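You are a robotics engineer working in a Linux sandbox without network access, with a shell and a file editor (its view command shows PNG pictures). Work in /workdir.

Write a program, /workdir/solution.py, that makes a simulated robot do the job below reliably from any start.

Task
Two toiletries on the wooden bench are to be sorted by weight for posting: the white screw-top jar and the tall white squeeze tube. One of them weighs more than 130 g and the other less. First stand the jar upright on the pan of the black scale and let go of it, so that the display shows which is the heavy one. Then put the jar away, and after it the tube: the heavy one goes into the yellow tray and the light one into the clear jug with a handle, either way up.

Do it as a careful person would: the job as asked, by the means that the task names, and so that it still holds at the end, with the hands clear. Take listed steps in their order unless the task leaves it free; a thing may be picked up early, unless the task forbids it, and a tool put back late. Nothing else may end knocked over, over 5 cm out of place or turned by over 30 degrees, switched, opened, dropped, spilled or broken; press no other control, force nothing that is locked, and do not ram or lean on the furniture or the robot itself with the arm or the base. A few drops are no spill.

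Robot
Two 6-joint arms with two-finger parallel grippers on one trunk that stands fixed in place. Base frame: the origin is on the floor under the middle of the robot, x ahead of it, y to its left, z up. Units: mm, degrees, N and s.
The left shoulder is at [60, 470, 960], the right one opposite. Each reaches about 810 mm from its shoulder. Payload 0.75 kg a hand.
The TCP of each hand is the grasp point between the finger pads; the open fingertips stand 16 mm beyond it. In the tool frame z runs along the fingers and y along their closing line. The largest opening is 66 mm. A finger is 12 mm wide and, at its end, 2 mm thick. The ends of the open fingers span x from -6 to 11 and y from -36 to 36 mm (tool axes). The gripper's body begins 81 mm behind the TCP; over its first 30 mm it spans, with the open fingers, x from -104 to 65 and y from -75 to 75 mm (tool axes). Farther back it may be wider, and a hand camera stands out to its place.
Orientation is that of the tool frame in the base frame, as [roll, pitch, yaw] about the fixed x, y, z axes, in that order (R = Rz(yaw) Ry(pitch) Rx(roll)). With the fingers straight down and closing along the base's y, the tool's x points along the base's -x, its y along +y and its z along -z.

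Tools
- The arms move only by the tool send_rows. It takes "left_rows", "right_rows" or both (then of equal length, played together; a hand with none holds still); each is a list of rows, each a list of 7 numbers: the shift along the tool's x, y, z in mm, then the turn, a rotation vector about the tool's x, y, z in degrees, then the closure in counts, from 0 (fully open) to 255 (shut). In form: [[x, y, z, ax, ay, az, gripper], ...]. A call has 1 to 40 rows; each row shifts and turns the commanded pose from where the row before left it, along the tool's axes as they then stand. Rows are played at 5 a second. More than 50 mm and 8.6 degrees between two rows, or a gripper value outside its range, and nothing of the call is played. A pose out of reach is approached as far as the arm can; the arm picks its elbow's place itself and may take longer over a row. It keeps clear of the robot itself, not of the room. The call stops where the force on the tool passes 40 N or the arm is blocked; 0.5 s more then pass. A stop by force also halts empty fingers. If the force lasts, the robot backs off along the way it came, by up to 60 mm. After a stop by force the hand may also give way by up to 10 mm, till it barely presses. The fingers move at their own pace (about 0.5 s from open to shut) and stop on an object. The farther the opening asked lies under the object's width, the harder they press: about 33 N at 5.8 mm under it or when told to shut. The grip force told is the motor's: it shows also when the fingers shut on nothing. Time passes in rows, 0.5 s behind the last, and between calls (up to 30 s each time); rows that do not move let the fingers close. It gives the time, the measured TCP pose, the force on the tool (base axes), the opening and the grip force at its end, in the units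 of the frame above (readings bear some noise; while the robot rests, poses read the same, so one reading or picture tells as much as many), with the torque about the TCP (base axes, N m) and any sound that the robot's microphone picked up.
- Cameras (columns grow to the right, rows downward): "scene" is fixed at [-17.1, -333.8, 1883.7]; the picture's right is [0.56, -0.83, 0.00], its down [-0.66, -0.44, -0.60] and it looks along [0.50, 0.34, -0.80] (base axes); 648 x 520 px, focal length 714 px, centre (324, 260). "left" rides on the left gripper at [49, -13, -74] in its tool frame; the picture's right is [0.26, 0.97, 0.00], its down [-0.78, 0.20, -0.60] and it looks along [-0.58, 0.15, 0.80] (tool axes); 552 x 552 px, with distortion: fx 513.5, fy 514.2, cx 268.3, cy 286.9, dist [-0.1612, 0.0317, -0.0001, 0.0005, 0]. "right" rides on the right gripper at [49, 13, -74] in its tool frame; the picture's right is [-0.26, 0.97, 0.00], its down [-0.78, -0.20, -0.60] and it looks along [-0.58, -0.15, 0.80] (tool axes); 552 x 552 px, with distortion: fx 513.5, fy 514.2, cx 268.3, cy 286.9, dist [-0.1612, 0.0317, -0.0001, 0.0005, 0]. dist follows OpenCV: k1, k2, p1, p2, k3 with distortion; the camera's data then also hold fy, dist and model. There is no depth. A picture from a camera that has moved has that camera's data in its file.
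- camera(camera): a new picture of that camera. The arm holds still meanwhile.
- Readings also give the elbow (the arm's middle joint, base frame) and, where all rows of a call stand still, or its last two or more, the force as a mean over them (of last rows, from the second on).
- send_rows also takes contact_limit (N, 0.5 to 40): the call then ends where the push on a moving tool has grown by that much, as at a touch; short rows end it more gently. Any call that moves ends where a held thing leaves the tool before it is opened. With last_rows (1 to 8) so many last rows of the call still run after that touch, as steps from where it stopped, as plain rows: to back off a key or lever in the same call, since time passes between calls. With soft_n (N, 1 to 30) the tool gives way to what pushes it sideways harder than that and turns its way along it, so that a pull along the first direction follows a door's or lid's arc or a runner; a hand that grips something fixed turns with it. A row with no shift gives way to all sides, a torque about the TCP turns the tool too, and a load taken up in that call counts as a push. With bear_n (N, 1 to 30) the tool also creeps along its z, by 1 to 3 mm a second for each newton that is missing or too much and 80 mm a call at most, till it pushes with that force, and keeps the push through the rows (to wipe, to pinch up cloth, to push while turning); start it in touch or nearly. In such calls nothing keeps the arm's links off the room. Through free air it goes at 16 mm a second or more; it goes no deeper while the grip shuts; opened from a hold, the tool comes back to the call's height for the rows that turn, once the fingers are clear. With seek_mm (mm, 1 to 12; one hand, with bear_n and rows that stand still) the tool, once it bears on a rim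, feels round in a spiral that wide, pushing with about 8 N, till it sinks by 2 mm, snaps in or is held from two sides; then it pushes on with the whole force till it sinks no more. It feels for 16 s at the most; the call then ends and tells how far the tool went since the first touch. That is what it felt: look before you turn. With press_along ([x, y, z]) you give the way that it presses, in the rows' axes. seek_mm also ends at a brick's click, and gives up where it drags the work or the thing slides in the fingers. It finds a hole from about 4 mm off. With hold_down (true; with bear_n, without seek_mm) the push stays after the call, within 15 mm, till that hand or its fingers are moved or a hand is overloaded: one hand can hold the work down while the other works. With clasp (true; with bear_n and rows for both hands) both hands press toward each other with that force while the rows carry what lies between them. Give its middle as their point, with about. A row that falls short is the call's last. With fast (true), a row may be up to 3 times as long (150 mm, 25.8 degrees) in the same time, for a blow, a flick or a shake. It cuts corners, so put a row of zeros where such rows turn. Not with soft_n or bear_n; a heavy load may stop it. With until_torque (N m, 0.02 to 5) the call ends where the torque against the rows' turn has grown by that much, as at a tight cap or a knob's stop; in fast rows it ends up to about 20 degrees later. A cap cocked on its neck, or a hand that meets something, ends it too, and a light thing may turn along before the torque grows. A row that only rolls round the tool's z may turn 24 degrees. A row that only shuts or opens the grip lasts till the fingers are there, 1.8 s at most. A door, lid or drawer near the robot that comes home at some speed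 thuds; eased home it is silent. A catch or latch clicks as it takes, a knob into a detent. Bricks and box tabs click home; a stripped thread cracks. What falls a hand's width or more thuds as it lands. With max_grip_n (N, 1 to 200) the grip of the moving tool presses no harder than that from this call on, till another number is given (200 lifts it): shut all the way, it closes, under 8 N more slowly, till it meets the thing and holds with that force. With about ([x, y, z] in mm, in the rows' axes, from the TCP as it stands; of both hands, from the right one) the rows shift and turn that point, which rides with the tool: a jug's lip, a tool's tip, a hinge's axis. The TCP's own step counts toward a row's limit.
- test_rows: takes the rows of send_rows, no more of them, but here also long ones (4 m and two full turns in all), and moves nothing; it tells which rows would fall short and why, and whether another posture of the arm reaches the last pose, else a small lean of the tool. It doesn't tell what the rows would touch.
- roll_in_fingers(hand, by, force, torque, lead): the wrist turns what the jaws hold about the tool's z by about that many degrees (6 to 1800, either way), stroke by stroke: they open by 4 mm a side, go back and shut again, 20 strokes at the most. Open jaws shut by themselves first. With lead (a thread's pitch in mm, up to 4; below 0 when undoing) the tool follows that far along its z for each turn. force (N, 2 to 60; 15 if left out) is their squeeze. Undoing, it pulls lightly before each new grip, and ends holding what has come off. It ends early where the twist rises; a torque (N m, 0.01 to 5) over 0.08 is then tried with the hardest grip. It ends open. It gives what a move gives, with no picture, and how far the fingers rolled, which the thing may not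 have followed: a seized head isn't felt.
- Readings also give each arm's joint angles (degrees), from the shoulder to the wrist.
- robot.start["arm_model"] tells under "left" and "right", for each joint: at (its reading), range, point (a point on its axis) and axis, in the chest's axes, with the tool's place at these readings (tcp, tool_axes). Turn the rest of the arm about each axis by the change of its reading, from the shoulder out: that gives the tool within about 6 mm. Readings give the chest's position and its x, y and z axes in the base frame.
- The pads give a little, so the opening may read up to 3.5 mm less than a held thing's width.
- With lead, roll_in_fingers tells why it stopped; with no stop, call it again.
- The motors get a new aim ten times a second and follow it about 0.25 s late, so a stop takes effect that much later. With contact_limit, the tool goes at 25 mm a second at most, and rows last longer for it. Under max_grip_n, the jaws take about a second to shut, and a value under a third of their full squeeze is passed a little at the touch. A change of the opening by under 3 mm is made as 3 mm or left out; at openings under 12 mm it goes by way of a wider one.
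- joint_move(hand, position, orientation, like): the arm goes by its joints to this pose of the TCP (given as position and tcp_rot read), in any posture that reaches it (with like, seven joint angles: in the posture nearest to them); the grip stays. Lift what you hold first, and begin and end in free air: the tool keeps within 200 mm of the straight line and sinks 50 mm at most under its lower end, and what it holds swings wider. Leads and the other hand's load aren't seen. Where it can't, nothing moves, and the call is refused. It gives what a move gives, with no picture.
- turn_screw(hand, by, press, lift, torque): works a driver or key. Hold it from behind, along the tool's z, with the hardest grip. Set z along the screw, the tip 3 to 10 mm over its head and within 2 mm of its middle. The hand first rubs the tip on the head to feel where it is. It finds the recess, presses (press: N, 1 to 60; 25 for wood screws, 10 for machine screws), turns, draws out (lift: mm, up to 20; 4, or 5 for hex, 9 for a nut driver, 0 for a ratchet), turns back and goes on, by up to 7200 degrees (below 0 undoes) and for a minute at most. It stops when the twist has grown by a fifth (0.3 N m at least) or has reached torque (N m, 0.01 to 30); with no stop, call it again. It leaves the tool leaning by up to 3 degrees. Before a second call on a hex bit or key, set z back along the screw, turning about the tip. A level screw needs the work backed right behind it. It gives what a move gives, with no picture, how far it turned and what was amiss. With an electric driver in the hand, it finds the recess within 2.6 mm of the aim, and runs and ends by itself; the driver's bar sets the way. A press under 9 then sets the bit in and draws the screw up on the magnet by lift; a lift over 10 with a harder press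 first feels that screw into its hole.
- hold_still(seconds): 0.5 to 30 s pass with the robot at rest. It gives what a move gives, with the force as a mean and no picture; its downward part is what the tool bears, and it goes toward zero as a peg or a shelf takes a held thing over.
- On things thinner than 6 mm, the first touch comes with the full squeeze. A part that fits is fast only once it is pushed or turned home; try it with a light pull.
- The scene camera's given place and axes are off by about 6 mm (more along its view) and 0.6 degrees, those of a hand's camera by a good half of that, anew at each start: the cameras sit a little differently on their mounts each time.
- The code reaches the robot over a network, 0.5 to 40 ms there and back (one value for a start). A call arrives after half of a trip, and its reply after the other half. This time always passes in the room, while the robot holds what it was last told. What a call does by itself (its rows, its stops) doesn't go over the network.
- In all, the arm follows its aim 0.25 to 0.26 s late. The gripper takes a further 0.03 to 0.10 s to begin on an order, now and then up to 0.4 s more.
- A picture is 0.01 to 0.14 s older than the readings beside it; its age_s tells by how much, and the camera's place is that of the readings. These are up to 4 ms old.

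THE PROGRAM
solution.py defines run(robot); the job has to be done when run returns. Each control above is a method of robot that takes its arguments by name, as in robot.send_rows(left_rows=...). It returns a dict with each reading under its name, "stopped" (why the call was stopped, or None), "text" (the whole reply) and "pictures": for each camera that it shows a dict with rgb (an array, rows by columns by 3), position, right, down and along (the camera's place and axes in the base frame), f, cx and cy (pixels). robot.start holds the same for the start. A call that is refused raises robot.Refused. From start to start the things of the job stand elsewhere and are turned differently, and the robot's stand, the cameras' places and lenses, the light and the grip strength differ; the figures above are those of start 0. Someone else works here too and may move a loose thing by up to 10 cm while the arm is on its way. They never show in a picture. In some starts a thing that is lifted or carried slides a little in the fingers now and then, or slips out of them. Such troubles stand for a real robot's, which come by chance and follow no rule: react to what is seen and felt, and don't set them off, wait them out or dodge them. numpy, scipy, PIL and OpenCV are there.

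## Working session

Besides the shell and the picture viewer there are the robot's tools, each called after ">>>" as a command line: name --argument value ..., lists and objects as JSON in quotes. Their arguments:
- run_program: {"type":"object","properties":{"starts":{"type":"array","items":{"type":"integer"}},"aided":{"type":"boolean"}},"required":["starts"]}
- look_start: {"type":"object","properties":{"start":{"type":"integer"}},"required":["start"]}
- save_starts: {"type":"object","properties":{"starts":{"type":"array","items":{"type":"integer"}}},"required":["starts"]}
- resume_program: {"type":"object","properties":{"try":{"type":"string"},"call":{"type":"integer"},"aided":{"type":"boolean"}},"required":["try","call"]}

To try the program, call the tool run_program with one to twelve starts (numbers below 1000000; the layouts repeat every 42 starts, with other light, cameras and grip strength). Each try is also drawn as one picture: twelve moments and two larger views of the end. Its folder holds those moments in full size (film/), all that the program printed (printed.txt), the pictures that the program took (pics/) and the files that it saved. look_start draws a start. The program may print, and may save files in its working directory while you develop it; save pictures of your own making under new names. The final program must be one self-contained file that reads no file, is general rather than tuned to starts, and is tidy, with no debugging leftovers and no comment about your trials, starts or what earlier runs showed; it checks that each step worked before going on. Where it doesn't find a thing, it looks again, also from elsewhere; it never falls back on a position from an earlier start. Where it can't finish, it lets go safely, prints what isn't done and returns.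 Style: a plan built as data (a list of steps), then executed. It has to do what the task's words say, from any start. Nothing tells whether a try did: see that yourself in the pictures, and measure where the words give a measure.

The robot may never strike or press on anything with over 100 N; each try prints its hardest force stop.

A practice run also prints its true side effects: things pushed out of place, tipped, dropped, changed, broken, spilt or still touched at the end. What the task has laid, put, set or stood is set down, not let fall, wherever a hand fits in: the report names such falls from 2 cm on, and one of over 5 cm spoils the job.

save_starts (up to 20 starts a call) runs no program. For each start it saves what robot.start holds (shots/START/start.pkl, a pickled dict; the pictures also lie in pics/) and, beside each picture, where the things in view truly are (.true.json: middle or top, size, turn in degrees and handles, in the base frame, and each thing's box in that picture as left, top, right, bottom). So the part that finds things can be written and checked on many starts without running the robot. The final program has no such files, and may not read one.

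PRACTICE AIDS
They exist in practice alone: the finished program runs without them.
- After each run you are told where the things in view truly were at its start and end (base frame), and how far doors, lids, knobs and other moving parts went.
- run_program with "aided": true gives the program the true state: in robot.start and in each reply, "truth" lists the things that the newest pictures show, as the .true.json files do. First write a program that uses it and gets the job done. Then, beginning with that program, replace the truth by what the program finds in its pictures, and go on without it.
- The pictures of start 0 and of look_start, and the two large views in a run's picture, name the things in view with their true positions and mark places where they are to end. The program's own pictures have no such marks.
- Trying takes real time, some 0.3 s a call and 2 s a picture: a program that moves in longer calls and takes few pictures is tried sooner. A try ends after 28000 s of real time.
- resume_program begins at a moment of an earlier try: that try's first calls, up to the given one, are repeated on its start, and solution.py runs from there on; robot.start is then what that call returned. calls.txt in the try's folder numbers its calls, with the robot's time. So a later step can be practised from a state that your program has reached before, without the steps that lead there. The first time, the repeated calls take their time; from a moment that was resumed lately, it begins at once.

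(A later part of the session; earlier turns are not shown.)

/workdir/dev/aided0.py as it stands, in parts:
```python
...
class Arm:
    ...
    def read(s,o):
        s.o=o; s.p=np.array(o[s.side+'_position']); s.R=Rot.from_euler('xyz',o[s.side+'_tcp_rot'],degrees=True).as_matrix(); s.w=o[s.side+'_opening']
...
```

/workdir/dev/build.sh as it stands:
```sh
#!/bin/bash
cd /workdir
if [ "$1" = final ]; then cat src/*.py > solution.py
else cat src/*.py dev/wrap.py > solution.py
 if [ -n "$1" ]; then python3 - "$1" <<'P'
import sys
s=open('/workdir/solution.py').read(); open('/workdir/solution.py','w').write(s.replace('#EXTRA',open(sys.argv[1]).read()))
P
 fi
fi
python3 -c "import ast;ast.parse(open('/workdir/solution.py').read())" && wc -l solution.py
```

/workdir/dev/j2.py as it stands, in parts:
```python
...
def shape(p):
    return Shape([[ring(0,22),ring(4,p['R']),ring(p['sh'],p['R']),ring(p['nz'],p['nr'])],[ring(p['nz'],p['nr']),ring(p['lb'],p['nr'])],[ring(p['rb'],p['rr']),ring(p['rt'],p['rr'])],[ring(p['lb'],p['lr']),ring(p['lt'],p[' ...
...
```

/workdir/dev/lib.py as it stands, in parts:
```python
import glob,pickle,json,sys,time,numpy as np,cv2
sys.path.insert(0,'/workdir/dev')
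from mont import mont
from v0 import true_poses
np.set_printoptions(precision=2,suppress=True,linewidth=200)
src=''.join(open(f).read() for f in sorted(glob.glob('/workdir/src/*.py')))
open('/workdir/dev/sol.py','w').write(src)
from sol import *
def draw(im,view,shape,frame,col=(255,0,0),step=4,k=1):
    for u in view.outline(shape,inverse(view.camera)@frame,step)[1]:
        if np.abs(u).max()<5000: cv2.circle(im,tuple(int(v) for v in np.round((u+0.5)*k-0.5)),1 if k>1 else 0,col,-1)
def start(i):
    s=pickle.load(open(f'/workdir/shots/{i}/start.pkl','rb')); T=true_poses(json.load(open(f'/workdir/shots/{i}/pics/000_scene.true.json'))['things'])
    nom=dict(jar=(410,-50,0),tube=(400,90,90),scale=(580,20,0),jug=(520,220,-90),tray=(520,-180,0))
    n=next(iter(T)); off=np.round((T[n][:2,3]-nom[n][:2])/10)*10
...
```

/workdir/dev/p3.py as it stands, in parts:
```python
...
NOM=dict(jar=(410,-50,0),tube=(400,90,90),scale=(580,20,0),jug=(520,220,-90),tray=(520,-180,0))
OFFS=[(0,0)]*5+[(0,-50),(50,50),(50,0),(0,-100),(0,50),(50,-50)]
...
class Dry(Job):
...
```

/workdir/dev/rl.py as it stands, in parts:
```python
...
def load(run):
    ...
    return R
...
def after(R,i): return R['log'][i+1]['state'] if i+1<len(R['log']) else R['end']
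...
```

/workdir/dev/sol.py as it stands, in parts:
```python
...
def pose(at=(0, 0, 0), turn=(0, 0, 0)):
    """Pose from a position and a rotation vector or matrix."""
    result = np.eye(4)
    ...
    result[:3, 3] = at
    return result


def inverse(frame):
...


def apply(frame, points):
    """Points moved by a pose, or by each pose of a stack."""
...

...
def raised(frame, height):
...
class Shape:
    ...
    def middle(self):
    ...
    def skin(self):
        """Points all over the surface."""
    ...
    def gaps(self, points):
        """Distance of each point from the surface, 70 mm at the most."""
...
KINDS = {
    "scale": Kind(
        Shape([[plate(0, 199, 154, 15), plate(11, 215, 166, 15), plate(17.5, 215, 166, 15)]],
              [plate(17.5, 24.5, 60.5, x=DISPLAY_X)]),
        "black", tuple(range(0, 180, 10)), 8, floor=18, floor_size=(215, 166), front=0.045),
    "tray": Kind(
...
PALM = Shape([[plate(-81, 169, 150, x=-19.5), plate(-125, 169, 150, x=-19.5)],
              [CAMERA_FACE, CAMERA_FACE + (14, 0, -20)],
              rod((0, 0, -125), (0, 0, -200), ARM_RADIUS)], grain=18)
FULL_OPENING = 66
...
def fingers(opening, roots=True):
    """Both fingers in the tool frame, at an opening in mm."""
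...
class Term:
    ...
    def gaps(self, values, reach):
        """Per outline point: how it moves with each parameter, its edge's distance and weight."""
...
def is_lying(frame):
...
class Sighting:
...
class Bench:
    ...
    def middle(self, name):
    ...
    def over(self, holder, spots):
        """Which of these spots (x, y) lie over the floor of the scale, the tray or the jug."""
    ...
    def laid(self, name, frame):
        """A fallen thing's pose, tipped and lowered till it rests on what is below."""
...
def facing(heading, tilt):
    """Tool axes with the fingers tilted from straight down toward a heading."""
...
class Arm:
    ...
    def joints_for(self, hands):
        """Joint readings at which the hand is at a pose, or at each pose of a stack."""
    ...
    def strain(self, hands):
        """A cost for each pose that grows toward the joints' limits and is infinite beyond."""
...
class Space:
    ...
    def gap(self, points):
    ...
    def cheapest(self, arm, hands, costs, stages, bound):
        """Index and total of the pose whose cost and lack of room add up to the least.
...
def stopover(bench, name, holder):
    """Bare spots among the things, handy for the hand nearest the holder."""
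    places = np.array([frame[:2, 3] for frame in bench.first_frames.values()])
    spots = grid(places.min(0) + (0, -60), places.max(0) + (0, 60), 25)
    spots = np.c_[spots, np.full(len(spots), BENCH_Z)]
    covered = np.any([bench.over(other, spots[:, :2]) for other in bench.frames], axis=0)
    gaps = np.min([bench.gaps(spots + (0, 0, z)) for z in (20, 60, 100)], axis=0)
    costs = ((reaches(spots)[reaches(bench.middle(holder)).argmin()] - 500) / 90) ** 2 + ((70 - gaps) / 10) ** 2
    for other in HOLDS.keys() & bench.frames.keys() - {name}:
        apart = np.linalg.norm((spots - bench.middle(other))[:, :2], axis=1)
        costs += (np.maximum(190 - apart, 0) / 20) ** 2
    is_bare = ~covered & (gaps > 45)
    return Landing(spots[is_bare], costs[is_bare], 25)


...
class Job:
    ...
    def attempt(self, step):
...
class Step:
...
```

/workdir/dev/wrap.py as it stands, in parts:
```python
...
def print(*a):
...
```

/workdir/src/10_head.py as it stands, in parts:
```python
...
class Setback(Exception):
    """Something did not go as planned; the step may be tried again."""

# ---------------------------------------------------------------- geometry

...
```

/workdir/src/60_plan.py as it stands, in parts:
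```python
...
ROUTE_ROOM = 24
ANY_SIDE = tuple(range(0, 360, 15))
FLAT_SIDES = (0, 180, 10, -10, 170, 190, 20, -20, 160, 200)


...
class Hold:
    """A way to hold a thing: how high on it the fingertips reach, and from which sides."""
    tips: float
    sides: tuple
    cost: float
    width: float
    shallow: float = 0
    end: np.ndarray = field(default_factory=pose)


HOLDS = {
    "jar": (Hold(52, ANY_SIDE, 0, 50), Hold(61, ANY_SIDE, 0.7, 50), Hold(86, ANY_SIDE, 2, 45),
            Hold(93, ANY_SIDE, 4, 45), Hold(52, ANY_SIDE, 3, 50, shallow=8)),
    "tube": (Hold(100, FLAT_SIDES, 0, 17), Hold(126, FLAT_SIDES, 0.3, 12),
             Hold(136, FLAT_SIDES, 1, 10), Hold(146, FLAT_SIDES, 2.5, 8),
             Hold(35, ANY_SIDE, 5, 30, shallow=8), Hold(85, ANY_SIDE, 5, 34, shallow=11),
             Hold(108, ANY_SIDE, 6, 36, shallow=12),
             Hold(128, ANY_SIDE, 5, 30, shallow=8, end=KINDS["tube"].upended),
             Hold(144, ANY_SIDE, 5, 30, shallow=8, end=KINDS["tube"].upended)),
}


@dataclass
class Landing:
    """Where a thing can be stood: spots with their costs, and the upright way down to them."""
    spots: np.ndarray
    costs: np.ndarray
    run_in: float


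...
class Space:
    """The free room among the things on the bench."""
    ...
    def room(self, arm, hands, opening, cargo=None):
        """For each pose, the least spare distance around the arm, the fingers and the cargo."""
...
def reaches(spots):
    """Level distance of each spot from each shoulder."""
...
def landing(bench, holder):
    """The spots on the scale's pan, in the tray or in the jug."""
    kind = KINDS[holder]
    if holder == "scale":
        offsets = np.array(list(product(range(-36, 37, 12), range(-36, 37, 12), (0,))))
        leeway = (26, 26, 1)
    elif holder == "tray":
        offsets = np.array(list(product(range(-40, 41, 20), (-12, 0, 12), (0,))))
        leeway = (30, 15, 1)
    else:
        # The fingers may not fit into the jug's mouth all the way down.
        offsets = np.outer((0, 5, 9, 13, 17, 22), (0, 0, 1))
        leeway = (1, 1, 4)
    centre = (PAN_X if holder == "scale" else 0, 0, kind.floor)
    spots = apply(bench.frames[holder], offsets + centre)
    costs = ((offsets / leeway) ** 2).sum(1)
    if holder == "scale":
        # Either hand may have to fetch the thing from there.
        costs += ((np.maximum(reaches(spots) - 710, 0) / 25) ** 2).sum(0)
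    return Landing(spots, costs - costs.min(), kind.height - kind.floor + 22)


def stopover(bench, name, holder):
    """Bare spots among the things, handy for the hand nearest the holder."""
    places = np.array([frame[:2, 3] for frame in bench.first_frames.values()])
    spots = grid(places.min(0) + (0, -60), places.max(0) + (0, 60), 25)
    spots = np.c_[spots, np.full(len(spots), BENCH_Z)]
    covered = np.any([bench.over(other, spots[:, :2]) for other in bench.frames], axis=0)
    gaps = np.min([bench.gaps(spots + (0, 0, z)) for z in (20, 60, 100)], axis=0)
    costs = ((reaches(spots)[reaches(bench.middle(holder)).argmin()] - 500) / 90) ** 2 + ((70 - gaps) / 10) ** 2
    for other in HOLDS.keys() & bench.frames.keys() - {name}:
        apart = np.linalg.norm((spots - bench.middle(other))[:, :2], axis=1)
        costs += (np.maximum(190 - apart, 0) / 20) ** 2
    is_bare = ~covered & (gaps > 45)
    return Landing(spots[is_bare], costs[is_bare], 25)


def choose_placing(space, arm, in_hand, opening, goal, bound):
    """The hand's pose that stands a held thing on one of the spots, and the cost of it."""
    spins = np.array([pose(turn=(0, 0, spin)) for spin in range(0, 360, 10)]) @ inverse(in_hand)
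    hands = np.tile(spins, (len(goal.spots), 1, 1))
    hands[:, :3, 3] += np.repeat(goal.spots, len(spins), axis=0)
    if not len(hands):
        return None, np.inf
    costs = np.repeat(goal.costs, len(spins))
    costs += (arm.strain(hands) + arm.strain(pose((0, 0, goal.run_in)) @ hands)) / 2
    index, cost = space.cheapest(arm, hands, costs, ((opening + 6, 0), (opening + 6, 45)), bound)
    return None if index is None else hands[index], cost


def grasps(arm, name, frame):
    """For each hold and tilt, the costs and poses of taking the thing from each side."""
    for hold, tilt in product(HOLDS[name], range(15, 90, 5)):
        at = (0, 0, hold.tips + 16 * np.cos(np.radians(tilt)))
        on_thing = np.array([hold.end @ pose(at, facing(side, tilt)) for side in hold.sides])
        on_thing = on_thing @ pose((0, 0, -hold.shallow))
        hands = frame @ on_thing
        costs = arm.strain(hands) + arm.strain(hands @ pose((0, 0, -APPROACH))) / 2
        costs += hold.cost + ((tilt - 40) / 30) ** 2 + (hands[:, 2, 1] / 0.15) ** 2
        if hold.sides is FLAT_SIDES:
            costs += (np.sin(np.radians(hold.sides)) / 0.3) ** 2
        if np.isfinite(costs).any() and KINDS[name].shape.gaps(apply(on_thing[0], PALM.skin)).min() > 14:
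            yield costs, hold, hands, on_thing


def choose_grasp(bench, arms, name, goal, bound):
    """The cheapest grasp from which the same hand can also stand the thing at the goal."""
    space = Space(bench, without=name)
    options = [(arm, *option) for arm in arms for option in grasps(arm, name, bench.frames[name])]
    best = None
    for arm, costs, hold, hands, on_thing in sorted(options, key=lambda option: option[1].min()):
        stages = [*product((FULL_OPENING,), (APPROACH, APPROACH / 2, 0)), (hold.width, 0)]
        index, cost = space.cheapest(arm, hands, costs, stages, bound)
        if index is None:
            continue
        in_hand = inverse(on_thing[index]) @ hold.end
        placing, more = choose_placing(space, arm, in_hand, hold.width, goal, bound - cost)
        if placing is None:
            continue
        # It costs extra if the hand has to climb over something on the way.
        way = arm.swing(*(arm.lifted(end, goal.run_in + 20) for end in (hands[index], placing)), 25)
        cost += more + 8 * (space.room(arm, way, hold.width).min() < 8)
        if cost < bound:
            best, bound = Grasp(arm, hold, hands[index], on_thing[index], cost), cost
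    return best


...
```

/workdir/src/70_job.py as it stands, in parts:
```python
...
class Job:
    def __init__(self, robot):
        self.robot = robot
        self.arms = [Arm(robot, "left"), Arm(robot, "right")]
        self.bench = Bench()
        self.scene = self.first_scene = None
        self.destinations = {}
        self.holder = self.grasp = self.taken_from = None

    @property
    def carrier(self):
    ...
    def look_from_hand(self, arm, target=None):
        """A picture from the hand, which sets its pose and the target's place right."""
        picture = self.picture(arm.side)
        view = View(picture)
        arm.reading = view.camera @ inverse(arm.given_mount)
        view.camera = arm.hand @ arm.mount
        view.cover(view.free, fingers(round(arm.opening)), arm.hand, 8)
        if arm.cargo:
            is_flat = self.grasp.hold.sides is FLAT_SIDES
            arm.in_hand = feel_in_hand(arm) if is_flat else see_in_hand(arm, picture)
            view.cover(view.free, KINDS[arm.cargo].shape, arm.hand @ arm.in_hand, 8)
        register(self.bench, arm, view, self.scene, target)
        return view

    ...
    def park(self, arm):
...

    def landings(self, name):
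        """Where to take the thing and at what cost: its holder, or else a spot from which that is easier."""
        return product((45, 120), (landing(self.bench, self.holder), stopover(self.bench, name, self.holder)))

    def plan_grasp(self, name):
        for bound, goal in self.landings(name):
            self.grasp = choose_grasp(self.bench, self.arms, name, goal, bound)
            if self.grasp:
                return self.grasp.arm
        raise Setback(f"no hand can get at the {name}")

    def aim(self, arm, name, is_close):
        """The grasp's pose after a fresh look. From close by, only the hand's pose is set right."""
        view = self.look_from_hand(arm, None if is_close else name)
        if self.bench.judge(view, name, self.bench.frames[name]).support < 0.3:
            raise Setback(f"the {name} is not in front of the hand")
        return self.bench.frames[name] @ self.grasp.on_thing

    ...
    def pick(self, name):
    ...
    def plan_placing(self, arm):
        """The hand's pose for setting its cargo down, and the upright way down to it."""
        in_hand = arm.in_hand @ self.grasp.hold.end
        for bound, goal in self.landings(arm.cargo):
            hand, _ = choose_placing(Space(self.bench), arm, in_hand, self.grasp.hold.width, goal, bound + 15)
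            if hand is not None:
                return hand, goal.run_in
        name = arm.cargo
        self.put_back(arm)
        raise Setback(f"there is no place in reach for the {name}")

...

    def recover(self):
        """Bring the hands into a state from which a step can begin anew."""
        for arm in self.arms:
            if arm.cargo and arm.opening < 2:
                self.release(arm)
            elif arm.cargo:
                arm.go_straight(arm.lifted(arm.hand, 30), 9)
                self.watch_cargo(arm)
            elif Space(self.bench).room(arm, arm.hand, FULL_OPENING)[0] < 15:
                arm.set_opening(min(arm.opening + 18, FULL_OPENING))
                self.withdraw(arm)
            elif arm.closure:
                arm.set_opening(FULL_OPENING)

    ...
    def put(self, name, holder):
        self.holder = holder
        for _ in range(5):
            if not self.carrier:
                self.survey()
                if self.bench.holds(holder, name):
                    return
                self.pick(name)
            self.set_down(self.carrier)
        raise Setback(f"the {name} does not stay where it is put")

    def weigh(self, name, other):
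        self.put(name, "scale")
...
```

```bash
cd /workdir/dev && cat > p4.py <<'E'
"""dry run of the real Job with a fallen thing"""
from p3 import *
def free(b,n,f,off,m=1):
    p=apply(f,KINDS[n].shape.skin[::3]); p=p[p[:,2]>p[:,2].min()+8]
    return b.gaps(p,n).min()>m and p[:,0].min()>300+off[0]
def lie(b,n,c,yaw):
    f=pose([*c,900],(0,0,yaw))@KINDS[n].lying
    return b.laid(n,f)
def make(seed,n):
    rng=np.random.default_rng(seed); off=OFFS[rng.integers(len(OFFS))]
    F={k:pose([v[0]+off[0],v[1]+off[1],900],(0,0,v[2])) for k,v in NOM.items()}
    J=Dry(F); b=J.bench; del b.frames[n]; b.end_for_end=lambda v,n,f:Sighting(f,1,1,1)
    if n=='tube': b.frames['jar']=raised(F['tray'],4); holder='jug'; at=F['tube'][:2,3]
    else: holder=('scale','tray')[seed%2]; at=F['jar'][:2,3] if holder=='scale' else F['scale'][:2,3]+(10,0)
    for _ in range(400):
        yaw=rng.uniform(0,360); d=np.array([np.cos(np.radians(yaw)),np.sin(np.radians(yaw))])
        c=at+d*rng.uniform(0.2,1.1)*(90 if n=='tube' else 65)+rng.normal(0,18,2)
        if not free(b,n,lie(b,n,c,yaw),off): continue
        if n=='jar':
            s=rng.choice((-1,1))
            for k in range(int(rng.uniform(0,60))):
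                for dy,back in ((0,0),(4,1),(-4,1)):
                    y=np.radians(yaw+dy); c2=c+(2 if back else 3)*s*np.array([-np.sin(y),np.cos(y)]); f=lie(b,n,c2,yaw+dy)
                    if free(b,n,f,off) and b.frames.setdefault('_',None) is None and not b.frames.pop('_') and apply(f,KINDS[n].shape.middle)[2]<apply(lie(b,n,c,yaw),KINDS[n].shape.middle)[2]+1: c,yaw=c2,yaw+dy; break
                else: break
        b.frames[n]=lie(b,n,c,yaw); return J,holder,off,c,yaw
def case(seed):
    n=WHAT; J,holder,off,c,yaw=make(seed,n); z=J.bench.middle(n)[2]; out=io.StringIO(); t=time.process_time()
    with contextlib.redirect_stdout(out):
        ok=J.attempt(Step('x','put',(n,holder)))
    sb=[l[16:] for l in out.getvalue().splitlines() if l.startswith('Setback')]
    return seed,ok,off,holder,(c-off).round(),round(yaw),round(z),J.notes[:8],sb[-1:],len(sb),round(time.process_time()-t)
WHAT=sys.argv[1]
if __name__=='__main__':
    import sol; sol.TRIES_PER_STEP=4
    seeds=range(int(sys.argv[2]),int(sys.argv[3])) if len(sys.argv)==4 else list(map(int,sys.argv[3:]))
    with mp.Pool(2) as P: R=[r for r in P.map(case,seeds,1) if r]
    print(len(R),'ok',sum(r[1] for r in R))
    for r in R:
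        if not r[1] or len(sys.argv)>4: print(*r)
E
time python3 p4.py tube 0 60; time python3 p4.py jar 0 60
```

```text
60 ok 55
2 False (0, 50) jug [409.  62.] 262 910 [] ['no hand can get at the tube'] 4 13
8 False (50, 0) jug [375. 141.] 141 910 [] ['no hand can get at the tube'] 4 11
37 False (0, 0) jug [399.  87.] 238 910 [] ['no hand can get at the tube'] 4 15
41 False (50, 0) jug [412.  38.] 276 910 [] ['no hand can get at the tube'] 4 8
44 False (50, 0) jug [418. 156.] 93 910 [] ['no hand can get at the tube'] 4 9
60 ok 26
1 False (0, -50) tray [609. 100.] 346 943 [] ['no hand can get at the jar'] 4 2
2 False (0, 50) scale [375.  49.] 111 925 [] ['no hand can get at the jar'] 4 10
3 False (0, -100) tray [659.  65.] 85 943 [] ['no hand can get at the jar'] 4 2
4 False (50, 0) scale [327. -62.] 92 925 ['jl52c33', 'jl52c15', 'jl52c15', 'jl52c15', 'jl52c15', 'jl52c15', 'jl52c15', 'jl52c15'] ['the jar does not stay where it is put'] 4 121
5 False (50, 0) tray [677.  25.] 291 943 [] ['no hand can get at the jar'] 4 2
7 False (50, -50) tray [694.  74.] 327 943 [] ['no hand can get at the jar'] 4 2
8 False (50, 0) scale [419.  20.] 141 925 [] ['no hand can get at the jar'] 4 12
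9 False (0, 0) tray [456.  58.] 91 936 [] ['no hand can get at the jar'] 4 9
10 False (0, -100) scale [408.  11.] 75 925 [] ['no hand can get at the jar'] 4 9
11 False (0, 0) tray [533. 111.] 180 939 [] ['no hand can get at the jar'] 4 11
12 False (50, 50) scale [445.  -6.] 87 925 [] ['no hand can get at the jar'] 4 9
13 False (0, 50) tray [692.  46.] 308 943 [] ['no hand can get at the jar'] 4 2
15 False (50, -50) tray [608.   6.] 294 943 [] ['no hand can get at the jar'] 4 3
17 False (0, -100) tray [533.  61.] 58 943 [] ['no hand can get at the jar'] 4 4
19 False (50, 50) tray [563. -78.] 361 937 [] ['no hand can get at the jar'] 4 2
22 False (0, -100) scale [446. -18.] 92 925 [] ['no hand can get at the jar'] 4 9
25 False (0, -50) tray [575. -13.] 0 943 [] ['no hand can get at the jar'] 4 2
26 False (0, 50) scale [445. -10.] 88 925 [] ['no hand can get at the jar'] 4 9
27 False (0, 0) tray [467.  13.] 117 942 [] ['no hand can get at the jar'] 4 10
28 False (50, 0) scale [327.   3.] 95 925 ['jl52c25', 'jl52c16', 'jl52c15', 'jl52c15', 'jl52c15', 'jl52c15', 'jl52c15', 'jl52c15'] ['the jar does not stay where it is put'] 4 92
29 False (50, -50) tray [544.  22.] 182 943 [] ['no hand can get at the jar'] 4 10
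31 False (50, 50) tray [618.  61.] 24 943 [] ['no hand can get at the jar'] 4 2
34 False (0, 0) scale [482. -75.] 351 937 [] ['no hand can get at the jar'] 4 3
35 False (0, 0) tray [538.  64.] 165 943 [] ['no hand can get at the jar'] 4 11
38 False (0, 0) scale [419.  10.] 90 925 [] ['no hand can get at the jar'] 4 10
39 False (50, -50) tray [570. -77.] 182 936 [] ['no hand can get at the jar'] 4 7
41 False (50, 0) tray [661. -17.] 276 943 [] ['no hand can get at the jar'] 4 2
43 False (0, -50) tray [577.  26.] 16 943 [] ['no hand can get at the jar'] 4 2
44 False (50, 0) scale [446.   2.] 89 925 [] ['no hand can get at the jar'] 4 8
51 False (0, 0) tray [566.  27.] 111 943 [] ['no hand can get at the jar'] 4 7
55 False (50, -50) tray [693.  35.] 313 943 [] ['no hand can get at the jar'] 4 2
56 False (0, 0) scale [491.   6.] 6 943 [] ['no hand can get at the jar'] 4 3
58 False (0, -50) scale [418.  17.] 152 925 [] ['no hand can get at the jar'] 4 13
59 False (0, -100) tray [623.  -2.] 297 943 [] ['no hand can get at the jar'] 4 4
real	1m3.671s
user	2m3.128s
sys	0m1.190s

real	3m51.456s
user	7m29.190s
sys	0m1.323s
```

```bash
cd /workdir && python3 - <<'E'
def sub(f,a,b):
    s=open(f).read(); assert s.count(a)==1,(f,a,s.count(a)); open(f,'w').write(s.replace(a,b))
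f='src/60_plan.py'
sub(f,'''ANY_SIDE = tuple(range(0, 360, 15))
FLAT_SIDES = (0, 180, 10, -10, 170, 190, 20, -20, 160, 200)
''','''SPINS = np.array([pose(turn=(0, 0, spin)) for spin in range(0, 360, 10)])
ANY_SIDE = tuple(range(0, 360, 15))
FLAT_SIDES = (0, 180, 10, -10, 170, 190, 20, -20, 160, 200)
''')
sub(f,'''    """A way to hold a thing: how high on it the fingertips reach, and from which sides."""
    tips: float
    sides: tuple
    cost: float
    width: float
    shallow: float = 0
    end: np.ndarray = field(default_factory=pose)

''','''    """A way to hold a thing: how high on it the fingertips reach, and from which sides.

    Both count from `end`, the frame in which the thing is to rest when it is set down.
    """
    tips: float
    sides: tuple
    cost: float
    width: float
    shallow: float = 0
    end: np.ndarray = field(default_factory=pose)
    tilts: range = range(15, 90, 5)


def lying_hold(name, along, tips, cost, width):
    """A hold across a fallen thing, so far from its middle, that leaves it lying."""
    return Hold(tips, FLAT_SIDES, cost, width, end=inverse(KINDS[name].lying) @ pose((along, 0, 0)),
                tilts=range(-20, 70, 8))

''')
sub(f,'''             Hold(144, ANY_SIDE, 5, 30, shallow=8, end=KINDS["tube"].upended)),
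}
''','''             Hold(144, ANY_SIDE, 5, 30, shallow=8, end=KINDS["tube"].upended)),
}
LYING_HOLDS = {
    "jar": [lying_hold("jar", along, 14, abs(along) / 10, 50) for along in (0, -20, -38, 42)],
    "tube": [lying_hold("tube", along, 5, abs(along + 20) / 15, 33) for along in (-20, -50, 10)],
}
''')
sub(f,'''    """Where a thing can be stood: spots with their costs, and the upright way down to them."""
    spots: np.ndarray
    costs: np.ndarray
    run_in: float
''','''    """Where a thing can be set down: spots, costs by spot and spin, and the upright way down."""
    spots: np.ndarray
    costs: np.ndarray
    run_in: float
    holds: dict = field(default_factory=lambda: HOLDS)
''')
sub(f,'''    return Landing(spots, costs - costs.min(), kind.height - kind.floor + 22)


def stopover(bench, name, holder):
    """Bare spots among the things, handy for the hand nearest the holder."""
''','''    return Landing(spots, costs[:, None] - costs.min(), kind.height - kind.floor + 22)


def stopover(bench, name, arm):
    """Bare spots among the things on which to stand one, handy for that arm."""
''')
sub(f,'''    costs = ((reaches(spots)[reaches(bench.middle(holder)).argmin()] - 500) / 90) ** 2 + ((70 - gaps) / 10) ** 2
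''','''    costs = ((np.linalg.norm(spots - arm.shoulder, axis=1) - 500) / 90) ** 2 + ((70 - gaps) / 10) ** 2
''')
sub(f,'''    return Landing(spots[is_bare], costs[is_bare], 25)
''','''    return Landing(spots[is_bare], costs[is_bare, None], 25)


def layover(bench, name, arms):
    """Bare spots on which to lay a fallen thing with its top toward an arm, which can then stand it up."""
    costs = []
    for arm in arms:
        bare = stopover(bench, name, arm)
        toward = (arm.shoulder - bare.spots) / np.linalg.norm(arm.shoulder - bare.spots, axis=1)[:, None]
        costs.append(bare.costs + 12 * (1 - toward @ SPINS[:, :3, 0].T))
    points = apply(SPINS @ KINDS[name].lying, KINDS[name].shape.skin[::40])
    gaps = bench.gaps(bare.spots[:, None, None] + points, name).min(-1)
    return Landing(bare.spots, np.where(gaps > 25, np.min(costs, axis=0), np.inf), 25, LYING_HOLDS)
''')
sub(f,'''    """The hand's pose that stands a held thing on one of the spots, and the cost of it."""
    spins = np.array([pose(turn=(0, 0, spin)) for spin in range(0, 360, 10)]) @ inverse(in_hand)
    hands = np.tile(spins, (len(goal.spots), 1, 1))
    hands[:, :3, 3] += np.repeat(goal.spots, len(spins), axis=0)
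    if not len(hands):
        return None, np.inf
    costs = np.repeat(goal.costs, len(spins))
    costs += (arm.strain(hands) + arm.strain(pose((0, 0, goal.run_in)) @ hands)) / 2
''','''    """The hand's pose that sets a held thing down on one of the spots, and the cost of it."""
    costs = goal.costs + np.zeros(len(SPINS))
    spots, spins = np.nonzero(costs < bound)
    if not len(spots):
        return None, np.inf
    hands = SPINS[spins] @ inverse(in_hand)
    hands[:, :3, 3] += goal.spots[spots]
    costs = costs[spots, spins] + (arm.strain(hands) + arm.strain(pose((0, 0, goal.run_in)) @ hands)) / 2
''')
sub(f,'''def grasps(arm, name, frame):
    """For each hold and tilt, the costs and poses of taking the thing from each side."""
    for hold, tilt in product(HOLDS[name], range(15, 90, 5)):
''','''def grasps(arm, name, frame, holds):
    """For each hold and tilt, the costs and poses of taking the thing from each side."""
    for hold, tilt in ((hold, tilt) for hold in holds for tilt in hold.tilts):
''')
sub(f,'''    """The cheapest grasp from which the same hand can also stand the thing at the goal."""
    space = Space(bench, without=name)
    options = [(arm, *option) for arm in arms for option in grasps(arm, name, bench.frames[name])]
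''','''    """The cheapest grasp from which the same hand can also set the thing down at the goal."""
    space = Space(bench, without=name)
    options = [(arm, *option) for arm in arms
               for option in grasps(arm, name, bench.frames[name], goal.holds[name])]
''')
f='src/70_job.py'
sub(f,'''        """Where to take the thing and at what cost: its holder, or else a spot from which that is easier."""
        return product((45, 120), (landing(self.bench, self.holder), stopover(self.bench, name, self.holder)))

    def plan_grasp(self, name):
        for bound, goal in self.landings(name):
''','''        """Where to take the thing and at what cost: its holder, or else a spot from which that is easier."""
        helper = self.arms[(reaches(self.bench.middle(self.holder)).argmin() + self.detours) % 2]
        return product((45, 120), (landing(self.bench, self.holder), stopover(self.bench, name, helper),
                                   layover(self.bench, name, self.arms)))

    def plan_grasp(self, name):
        for bound, goal in self.landings(name):
            if goal.holds is LYING_HOLDS and not is_lying(self.bench.frames[name]):
                continue
''')
sub(f,'''        for bound, goal in self.landings(arm.cargo):
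''','''        for bound, goal in self.landings(arm.cargo):
            if self.grasp.hold not in goal.holds[arm.cargo]:
                continue
''')
sub(f,'''            is_flat = self.grasp.hold.sides is FLAT_SIDES
''','''            is_flat = self.grasp.hold.width < 20
''')
sub(f,'''        self.holder = self.grasp = self.taken_from = None
''','''        self.holder = self.grasp = self.taken_from = None
        self.detours = 0
''')
sub(f,'''        for _ in range(5):
            if not self.carrier:''','''        for self.detours in range(5):
            if not self.carrier:''')
E
dev/build.sh && cd dev && time python3 p4.py jar 0 60
```

```text
1854 solution.py
60 ok 30
1 False (0, -50) tray [609. 100.] 346 943 [] ['no hand can get at the jar'] 4 3
2 False (0, 50) scale [375.  49.] 111 925 [] ['no hand can get at the jar'] 4 14
3 False (0, -100) tray [659.  65.] 85 943 [] ['no hand can get at the jar'] 4 2
5 False (50, 0) tray [677.  25.] 291 943 [] ['no hand can get at the jar'] 4 2
7 False (50, -50) tray [694.  74.] 327 943 [] ['no hand can get at the jar'] 4 2
8 False (50, 0) scale [419.  20.] 141 925 [] ['no hand can get at the jar'] 4 13
9 False (0, 0) tray [456.  58.] 91 936 ['jr14c33'] ['no hand can get at the jar'] 4 14
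10 False (0, -100) scale [408.  11.] 75 925 ['jr14c45', 'jr14c43', 'jr14c41', 'jr14c44', 'jr14c44', 'jr14c44', 'jr14c44', 'jr14c44'] ['the jar does not stay where it is put'] 4 29
11 False (0, 0) tray [533. 111.] 180 939 [] ['no hand can get at the jar'] 4 13
12 False (50, 50) scale [445.  -6.] 87 925 [] ['no hand can get at the jar'] 4 11
13 False (0, 50) tray [692.  46.] 308 943 [] ['no hand can get at the jar'] 4 2
15 False (50, -50) tray [608.   6.] 294 943 [] ['no hand can get at the jar'] 4 4
17 False (0, -100) tray [533.  61.] 58 943 ['jr14c28', 'jr14c41', 'jr14c44', 'jr14c44', 'jr14c44', 'jr14c44', 'jr14c44', 'jr14c44'] ['the jar does not stay where it is put'] 4 25
19 False (50, 50) tray [563. -78.] 361 937 [] ['no hand can get at the jar'] 4 2
22 False (0, -100) scale [446. -18.] 92 925 [] ['no hand can get at the jar'] 4 10
25 False (0, -50) tray [575. -13.] 0 943 ['jr14c35'] ['no hand can get at the jar'] 4 10
26 False (0, 50) scale [445. -10.] 88 925 [] ['no hand can get at the jar'] 4 11
27 False (0, 0) tray [467.  13.] 117 942 ['jr14c32'] ['no hand can get at the jar'] 4 14
31 False (50, 50) tray [618.  61.] 24 943 [] ['no hand can get at the jar'] 4 2
35 False (0, 0) tray [538.  64.] 165 943 [] ['no hand can get at the jar'] 4 12
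38 False (0, 0) scale [419.  10.] 90 925 [] ['no hand can get at the jar'] 4 12
39 False (50, -50) tray [570. -77.] 182 936 [] ['no hand can get at the jar'] 4 8
41 False (50, 0) tray [661. -17.] 276 943 [] ['no hand can get at the jar'] 4 2
43 False (0, -50) tray [577.  26.] 16 943 ['jr14c35'] ['no hand can get at the jar'] 4 10
44 False (50, 0) scale [446.   2.] 89 925 [] ['no hand can get at the jar'] 4 10
51 False (0, 0) tray [566.  27.] 111 943 [] ['no hand can get at the jar'] 4 8
55 False (50, -50) tray [693.  35.] 313 943 [] ['no hand can get at the jar'] 4 2
56 False (0, 0) scale [491.   6.] 6 943 ['jr14c47'] ['no hand can get at the jar'] 4 14
58 False (0, -50) scale [418.  17.] 152 925 [] ['no hand can get at the jar'] 4 15
59 False (0, -100) tray [623.  -2.] 297 943 [] ['no hand can get at the jar'] 4 5
real	3m3.805s
user	6m1.768s
sys	0m1.424s
```

```bash
cd /workdir/dev && cat > p6.py <<'E'
import sys; sys.argv=['x']+sys.argv[1:]
from p4 import *
def why(seed):
    n=WHAT; J,holder,off,c,yaw=make(seed,n); b=J.bench; sp=Space(b,n); best=(np.inf,); nreach=0; rr=[]
    for a in J.arms:
        for costs,hold,hands,on in grasps(a,n,b.frames[n],LYING_HOLDS[n]):
            ok=np.isfinite(costs); nreach+=ok.sum()
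            if not ok.any(): continue
            H=hands[ok]; pal=np.min([sp.gap(apply(H@pose((0,0,-k)),PALM.skin))-6 for k in (0,47,95)],0); fin=np.min([sp.gap(apply(H@pose((0,0,-k)),fingers(o).skin)) for o,k in ((66,0),(66,47),(50,0))],0)
            rr+=list(zip(pal,fin,costs[ok]))
    rr=np.array(rr).reshape(-1,3); good=rr[(rr[:,0]>=2)&(rr[:,1]>=2)]
    return seed,off,(c-off).round(),round(yaw),'reach',nreach,'palm ok',(rr[:,0]>=2).sum(),'fingers ok',(rr[:,1]>=2).sum(),'both',len(good),good[:,2].min().round() if len(good) else ''
for s in sys.argv[2:]: print(*why(int(s)))
E
python3 p6.py jar 1 2 3 5 8 11 12 15 19 22 26 31 35 38 39 44 51 58 59
```

```text
1 (0, -50) [609. 100.] 346 reach 57 palm ok 0 fingers ok 1 both 0 
2 (0, 50) [375.  49.] 111 reach 245 palm ok 10 fingers ok 85 both 10 3.0
3 (0, -100) [659.  65.] 85 reach 3 palm ok 0 fingers ok 3 both 0 
5 (50, 0) [677.  25.] 291 reach 0 palm ok 0 fingers ok 0 both 0 
8 (50, 0) [419.  20.] 141 reach 98 palm ok 0 fingers ok 10 both 0 
11 (0, 0) [533. 111.] 180 reach 108 palm ok 0 fingers ok 4 both 0 
12 (50, 50) [445.  -6.] 87 reach 139 palm ok 1 fingers ok 2 both 0 
15 (50, -50) [608.   6.] 294 reach 2 palm ok 0 fingers ok 2 both 0 
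19 (50, 50) [563. -78.] 361 reach 39 palm ok 1 fingers ok 1 both 1 17.0
22 (0, -100) [446. -18.] 92 reach 236 palm ok 104 fingers ok 10 both 4 4.0
26 (0, 50) [445. -10.] 88 reach 218 palm ok 10 fingers ok 8 both 0 
31 (50, 50) [618.  61.] 24 reach 10 palm ok 0 fingers ok 10 both 0 
35 (0, 0) [538.  64.] 165 reach 76 palm ok 0 fingers ok 31 both 0 
38 (0, 0) [419.  10.] 90 reach 246 palm ok 39 fingers ok 182 both 39 1.0
39 (50, -50) [570. -77.] 182 reach 58 palm ok 3 fingers ok 0 both 0 
44 (50, 0) [446.   2.] 89 reach 136 palm ok 3 fingers ok 4 both 0 
51 (0, 0) [566.  27.] 111 reach 47 palm ok 0 fingers ok 41 both 0 
58 (0, -50) [418.  17.] 152 reach 145 palm ok 0 fingers ok 4 both 0 
59 (0, -100) [623.  -2.] 297 reach 1 palm ok 0 fingers ok 1 both 0 
```

```bash
cd /workdir && python3 - <<'E'
import re
def sub(f,a,b):
    s=open(f).read(); assert s.count(a)==1,(f,a,s.count(a)); open(f,'w').write(s.replace(a,b))
f='src/60_plan.py'
s=open(f).read(); i=s.index('def layover'); j=s.index('def choose_placing')
s=s[:i]+'''def layover(bench, name, arm):
    """Bare spots and spins in which to lay a fallen thing so that this arm can stand it up."""
    bare, space = stopover(bench, name, arm), Space(bench, without=name)
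    rests = np.array([pose(spot) @ SPINS for spot in bare.spots]).reshape(-1, 4, 4)
    hands = rests @ pose((0, 0, 40), facing(0, -30))
    costs = np.max([arm.strain(hands @ pose(turn=(0, 0, turn))) for turn in (-12, 12)], axis=0)
    lying = apply(inverse(pose((0, 0, 40), facing(0, -30))) @ raised(KINDS[name].lying, 25), KINDS[name].shape.skin[::40])
    in_reach = np.flatnonzero(costs < 12)
    is_roomy = np.zeros(len(costs), bool)
    is_roomy[in_reach] = space.room(arm, hands[in_reach], FULL_OPENING, lying) > 15
    costs = np.where(is_roomy, costs, np.inf).reshape(-1, len(SPINS))
    return Landing(bare.spots, bare.costs + costs, 25, LYING_HOLDS)


'''+s[j:]
open(f,'w').write(s)
f='src/70_job.py'
s=open(f).read(); i=s.index('    def landings'); j=s.index('    def aim(')
s=s[:i]+'''    def landings(self, name, frame):
        """Where to take the thing and at what cost: its holder, or else a spot from which that is easier."""
        first = reaches(self.bench.middle(self.holder)).argmin() + self.detours
        helpers = self.arms[::-1] if first % 2 else self.arms
        goals = [landing(self.bench, self.holder)] if name == self.thing else []
        goals.append(stopover(self.bench, name, helpers[0]))
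        if is_lying(frame):
            goals += [layover(self.bench, name, arm) for arm in helpers]
        return product((45, 120), goals)

    def plan_grasp(self, name):
        for bound, goal in self.landings(name, self.bench.frames[name]):
            self.grasp = choose_grasp(self.bench, self.arms, name, goal, bound)
            if self.grasp:
                return self.grasp.arm
        raise NoGrasp(f"no hand can get at the {name}")

'''+s[j:]
open(f,'w').write(s)
sub(f,"self.landings(arm.cargo):","self.landings(arm.cargo, arm.hand @ arm.in_hand):")
sub(f,"self.holder = self.grasp = self.taken_from = None","self.thing = self.holder = self.grasp = self.taken_from = None")
sub(f,'''        self.holder = holder
''','''        self.thing, self.holder = name, holder
''')
sub(f,'''                self.pick(name)
''','''                try:
                    self.pick(name)
                except NoGrasp:
                    self.make_room(name)
''')
sub(f,'''    def recover(self):''','''    def make_room(self, name):
        """Take up the other toiletry, if that is what stands in the way."""
        other, = HOLDS.keys() - {name}
        is_near = np.linalg.norm((self.bench.middle(other) - self.bench.middle(name))[:2]) < 170
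        if not is_near or any(self.bench.holds(holder, other) for holder in ("tray", "jug")):
            raise Setback(f"no hand can get at the {name}")
        for arm in self.arms:
            self.park(arm)
        self.pick(other)

    def recover(self):''')
sub('src/10_head.py','''# ---------------------------------------------------------------- geometry''','''class NoGrasp(Setback):
    """No hand can take the thing where it is."""


# ---------------------------------------------------------------- geometry''')
E
dev/build.sh && cd dev && sed -i 's/sol.TRIES_PER_STEP=4/sol.TRIES_PER_STEP=2/' p4.py && time python3 p4.py jar 0 60
```

```text
1875 solution.py
60 ok 41
1 False (0, -50) tray [609. 100.] 346 943 [] ['no hand can get at the jar'] 2 2
3 False (0, -100) tray [659.  65.] 85 943 [] ['no hand can get at the jar'] 2 1
5 False (50, 0) tray [677.  25.] 291 943 [] ['no hand can get at the jar'] 2 1
7 False (50, -50) tray [694.  74.] 327 943 [] ['no hand can get at the jar'] 2 1
10 False (0, -100) scale [408.  11.] 75 925 ['tl126c4'] ['no hand can get at the jar'] 2 10
13 False (0, 50) tray [692.  46.] 308 943 [] ['no hand can get at the jar'] 2 1
15 False (50, -50) tray [608.   6.] 294 943 [] ['no hand can get at the jar'] 2 2
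19 False (50, 50) tray [563. -78.] 361 937 [] ['no hand can get at the jar'] 2 2
22 False (0, -100) scale [446. -18.] 92 925 ['tl126c4'] ['no hand can get at the jar'] 2 10
25 False (0, -50) tray [575. -13.] 0 943 [] ['no hand can get at the jar'] 2 2
31 False (50, 50) tray [618.  61.] 24 943 [] ['no hand can get at the jar'] 2 1
34 False (0, 0) scale [482. -75.] 351 937 ['jl14c34'] ['the left arm finds no free way'] 2 2
39 False (50, -50) tray [570. -77.] 182 936 [] ['no hand can get at the jar'] 2 4
41 False (50, 0) tray [661. -17.] 276 943 [] ['no hand can get at the jar'] 2 1
43 False (0, -50) tray [577.  26.] 16 943 [] ['no hand can get at the jar'] 2 2
44 False (50, 0) scale [446.   2.] 89 925 ['tl100c1'] ['the left arm finds no free way'] 2 14
51 False (0, 0) tray [566.  27.] 111 943 [] ['no hand can get at the jar'] 2 4
55 False (50, -50) tray [693.  35.] 313 943 [] ['no hand can get at the jar'] 2 1
59 False (0, -100) tray [623.  -2.] 297 943 [] ['no hand can get at the jar'] 2 2
real	1m48.235s
user	3m33.329s
sys	0m1.134s
```

```bash
cd /workdir/dev && cat > p7.py <<'E'
from p4 import *
import sol; sol.TRIES_PER_STEP=1
for s in sys.argv[2:]:
    n=WHAT; J,holder,off,c,yaw=make(int(s),n); b=J.bench
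    J.attempt(Step('x','put',(n,holder))); print(J.notes,{k:f[:3,3].round() for k,f in b.frames.items()})
    if n not in b.frames: continue
    for a in J.arms:
        L=layover(b,n,a); ok=np.isfinite(L.costs); print(a.side,'spots',len(L.spots),'ok',ok.sum(),'spins',np.flatnonzero(ok.any(0))*10,L.costs.min())
        sp=Space(b,n); G=[]
        for costs,hold,hands,on in grasps(a,n,b.frames[n],LYING_HOLDS[n]):
            i,c_=sp.cheapest(a,hands,costs,[(66,95),(66,47),(66,0),(50,0)],120)
            if i is not None: G.append((round(c_),round(np.degrees(np.arccos(-hands[i][2,2]))),hold.sides[i],a.joints_for(hands[i]).round()))
        print('  grasps',len(G),sorted(G,key=lambda g:g[0])[:2])
E
python3 p7.py jar 10 22 25 44
```

```text
Setback at 'x': no hand can get at the jar
['tl126c4'] {'scale': array([580., -80., 900.]), 'jug': array([520., 120., 900.]), 'tray': array([ 520., -280.,  900.]), 'jar': array([ 395., -137.,  925.]), 'tube': array([400.,  85., 900.])}
left spots 5 ok 8 spins [ 80  90 100 110 120] 21.018422348560293
  grasps 0 []
right spots 5 ok 0 spins [] inf
  grasps 31 [(3, 12, 0, array([ 45.,  38.,  66.,   6.,  65., -32.])), (4, 4, 0, array([ 47.,  43.,  57.,   2.,  76., -28.]))]
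Setback at 'x': no hand can get at the jar
['tl126c4'] {'scale': array([580., -80., 900.]), 'jug': array([520., 120., 900.]), 'tray': array([ 520., -280.,  900.]), 'jar': array([ 447., -168.,  925.]), 'tube': array([400.,  60., 900.])}
left spots 9 ok 20 spins [ 80  90 100 110 120 160 170 180 190 200] 11.725053088942772
  grasps 0 []
right spots 9 ok 0 spins [] inf
  grasps 6 [(12, 12, 20, array([ 38.,  44.,  56.,  12.,  77., -76.])), (14, 12, 190, array([ 38.,  43.,  58.,  11.,  74., 114.]))]
Setback at 'x': no hand can get at the jar
[] {'tube': array([400.,  40., 900.]), 'scale': array([580., -30., 900.]), 'jug': array([520., 170., 900.]), 'tray': array([ 520., -230.,  900.]), 'jar': array([525., -63., 943.])}
left spots 20 ok 44 spins [ 80  90 100 110 120 130 160 170 180 190 200 210 220] 1.9718144798322075
  grasps 0 []
right spots 20 ok 7 spins [160 170 180 190 200 210] 10.451494945587829
  grasps 11 [(5, 44, 10, array([ 45.,  53.,  48., -34.,  46.,  52.])), (7, 36, 20, array([ 42.,  54.,  42., -17.,  51.,  29.]))]
Setback at 'x': the left arm finds no free way
['tl100c1'] {'scale': array([630.,  20., 900.]), 'jug': array([570., 220., 900.]), 'tray': array([ 570., -180.,  900.]), 'jar': array([495., -48., 925.]), 'tube': array([450., 185., 900.])}
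left spots 7 ok 11 spins [ 80  90 100 110 120 130 140] 20.697723642755378
  grasps 1 [(15, 36, 190, array([-42.,  58.,  38., -26.,  57.,  48.]))]
right spots 7 ok 0 spins [] inf
  grasps 0 []
```

```bash
cd /workdir && python3 - <<'E'
def sub(f,a,b):
    s=open(f).read(); assert s.count(a)==1,(f,a,s.count(a)); open(f,'w').write(s.replace(a,b))
f='src/60_plan.py'
sub(f,"bench.gaps(spots + (0, 0, z)) for z","bench.gaps(spots + (0, 0, z), name) for z")
sub(f,'''    covered = np.any([bench.over(other, spots[:, :2]) for other in bench.frames], axis=0)''','''    covered = np.any([bench.over(other, spots[:, :2]) for other in bench.frames], axis=0)''')
s=open(f).read(); i=s.index('def layover'); j=s.index('def choose_placing')
s=s[:i]+'''def layover(bench, name, arm):
    """Bare spots and spins in which to lay a fallen thing so that this arm can stand it up."""
    bare, space = stopover(bench, name, arm), Space(bench, without=name)
    rests = np.array([pose(spot) @ SPINS for spot in bare.spots]).reshape(-1, 4, 4)
    outline = apply(raised(KINDS[name].lying, 25), KINDS[name].shape.skin[::40])
    costs = np.full(len(rests), np.inf)
    for tilt in (-20, -45):
        grasp = pose((0, 0, 40), facing(0, tilt))
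        strain = np.max([arm.strain(rests @ pose(turn=(0, 0, error)) @ grasp) for error in (-12, 12)], axis=0)
        easy = np.flatnonzero(strain < np.minimum(costs, 12))
        easy = easy[space.room(arm, rests[easy] @ grasp, FULL_OPENING, apply(inverse(grasp), outline)) > 15]
        costs[easy] = strain[easy]
    return Landing(bare.spots, bare.costs + costs.reshape(-1, len(SPINS)), 25, LYING_HOLDS)


'''+s[j:]
open(f,'w').write(s)
E
dev/build.sh && cd dev && cat > p8.py <<'E'
"""dry run from a logged state"""
from p3 import *
from rl import load,after
import sol; sol.TRIES_PER_STEP=2
def state(a):
    r,i,n,holder=a.split(':'); R=load(r); J=Dry(after(R,2)['frames']); J.bench.frames=dict(after(R,int(i)-1)['frames']); J.bench.end_for_end=lambda v,n,f:Sighting(f,1,1,1)
    return J,n,holder
CASES='022_start109:35:jar:scale 021_start50:74:jar:tray 021_start50:133:jar:tray 021_start54:75:jar:tray 020_start52:-1:tube:jug 020_start50:-1:tube:jug 014_start20:-1:jar:scale 014_start22:-1:jar:scale 016_start21:-1:tube:jug 016_start22:-1:tube:jug'.split()
if __name__=='__main__':
  for a in sys.argv[1:] or CASES:
    try: J,n,holder=state(a); m=J.bench.middle(n).round(); f=J.bench.frames[n]
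    except Exception as e: print(a,'skip',repr(e)); continue
    with contextlib.redirect_stdout(io.StringIO()) as o: ok=J.attempt(Step('x','put',(n,holder)))
    print(a,m,round(np.degrees(np.arctan2(f[1,2],f[0,2]))),ok,J.notes,o.getvalue()[-40:].strip())
E
python3 p8.py; time python3 p4.py jar 0 60 | cut -c1-120
```

```text
1876 solution.py
022_start109:35:jar:scale [496. -30. 925.] 3 True ['jl14c30', 'jl86c20'] 
021_start50:74:jar:tray [505. -92. 925.] -178 True ['jr93c15'] 
021_start50:133:jar:tray [ 609. -176.  925.] 12 False [] back at 'x': no hand can get at the jar
021_start54:75:jar:tray [ 522. -112.  925.] -148 True ['jr52c17'] 
020_start52:-1:tube:jug [396. 305. 908.] 110 False [] ack at 'x': no hand can get at the tube
020_start50:-1:tube:jug [495.  87. 908.] 170 False [] ack at 'x': no hand can get at the tube
014_start20:-1:jar:scale [438.  22. 925.] 84 True ['tl100c1', 'jl14c18', 'jr52c7'] 
014_start22:-1:jar:scale [457.  14. 925.] 89 True ['tl100c2', 'jl52c39'] 
016_start21:-1:tube:jug [437. -64. 908.] -75 False [] ack at 'x': no hand can get at the tube
016_start22:-1:tube:jug [389. 225. 908.] 99 True ['tl5c22', 'tl144c10'] 
60 ok 42
1 False (0, -50) tray [609. 100.] 346 943 [] ['no hand can get at the jar'] 2 2
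3 False (0, -100) tray [659.  65.] 85 943 [] ['no hand can get at the jar'] 2 2
4 False (50, 0) scale [327. -62.] 92 925 ['jl52c33', 'jl52c14', 'jl52c0', 'jl52c14', 'jl52c0', 'jl52c0', 'jl52c14', 'jl5
5 False (50, 0) tray [677.  25.] 291 943 [] ['no hand can get at the jar'] 2 1
7 False (50, -50) tray [694.  74.] 327 943 [] ['no hand can get at the jar'] 2 1
13 False (0, 50) tray [692.  46.] 308 943 [] ['no hand can get at the jar'] 2 2
15 False (50, -50) tray [608.   6.] 294 943 [] ['no hand can get at the jar'] 2 2
17 False (0, -100) tray [533.  61.] 58 943 ['jr14c18', 'jr14c16', 'jr14c16', 'jr14c16', 'jr14c16', 'jr14c16', 'jr14c16',
19 False (50, 50) tray [563. -78.] 361 937 [] ['no hand can get at the jar'] 2 2
28 False (50, 0) scale [327.   3.] 95 925 ['jl52c25', 'jl52c15', 'jl52c0', 'jl52c14', 'jl52c0'] ['the jar does not stay 
31 False (50, 50) tray [618.  61.] 24 943 [] ['no hand can get at the jar'] 2 2
34 False (0, 0) scale [482. -75.] 351 937 ['jl14c30'] ['the left arm finds no free way'] 2 2
39 False (50, -50) tray [570. -77.] 182 936 [] ['no hand can get at the jar'] 2 5
41 False (50, 0) tray [661. -17.] 276 943 [] ['no hand can get at the jar'] 2 2
44 False (50, 0) scale [446.   2.] 89 925 ['tl100c1'] ['the left arm finds no free way'] 2 10
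51 False (0, 0) tray [566.  27.] 111 943 [] ['no hand can get at the jar'] 2 5
55 False (50, -50) tray [693.  35.] 313 943 [] ['no hand can get at the jar'] 2 1
59 False (0, -100) tray [623.  -2.] 297 943 [] ['no hand can get at the jar'] 2 3
real	2m37.780s
user	4m58.916s
sys	0m1.313s
```

```bash
cd /workdir && python3 - <<'E'
def sub(f,a,b):
    s=open(f).read(); assert s.count(a)==1,(f,a,s.count(a)); open(f,'w').write(s.replace(a,b))
f='src/60_plan.py'
sub(f,"    gaps = np.min([bench.gaps(spots + (0, 0, z), name) for z in (20, 60, 100)], axis=0)","    fallen = name if name in bench.frames and is_lying(bench.frames[name]) else None\n    gaps = np.min([bench.gaps(spots + (0, 0, z), fallen) for z in (20, 60, 100)], axis=0)")
E
cd dev && cat > p9.py <<'E'
from p8 import *
for a_ in sys.argv[1:]:
    J,n,holder=state(a_); b=J.bench; print({k:f[:3,3].round() for k,f in b.frames.items()})
    for a in J.arms:
        L=layover(b,n,a); ok=np.isfinite(L.costs); print(a.side,'spots',len(L.spots),'ok',ok.sum(),'spins',np.flatnonzero(ok.any(0))*10,L.costs.min())
        sp=Space(b,n)
        for H in (LYING_HOLDS,HOLDS):
          G=[]
          for costs,hold,hands,on in grasps(a,n,b.frames[n],H[n]):
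            i,c_=sp.cheapest(a,hands,costs,[(66,95),(66,47),(66,0),(hold.width,0)],120)
            if i is not None: G.append((round(c_),hold.tips,round(np.degrees(np.arccos(-hands[i][2,2]))),hold.sides[i],a.joints_for(hands[i]).round()))
          print('  grasps',len(G),sorted(G,key=lambda g:g[0])[:1])
E
python3 p9.py 020_start52:-1:tube:jug 016_start21:-1:tube:jug
```

```text
{'scale': array([580.,  27., 900.]), 'tray': array([ 520., -174.,  900.]), 'jug': array([522., 228., 900.]), 'jar': array([ 523., -175.,  904.]), 'tube': array([431., 211., 914.])}
left spots 31 ok 133 spins [ 60  70  80  90 100 110 120 130 140 160 170 180 190 200 210 220 230 240 250 260 270 280 290 300] 0.5294959861129748
  grasps 0 []
  grasps 0 []
right spots 31 ok 19 spins [210 220 230 240 260 270 280] 3.101085855658736
  grasps 0 []
  grasps 0 []
{'scale': array([577., -31., 900.]), 'tray': array([ 518., -232.,  900.]), 'jug': array([516., 169., 900.]), 'tube': array([412.,  33., 908.]), 'jar': array([400., 130., 900.])}
left spots 20 ok 2 spins [140 180] 5.622709384756014
  grasps 0 []
  grasps 0 []
right spots 20 ok 28 spins [ 70 130 140 210 220 230 240 250 260 270 280 290 300] 2.542382307510316
  grasps 0 []
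  grasps 0 []
```

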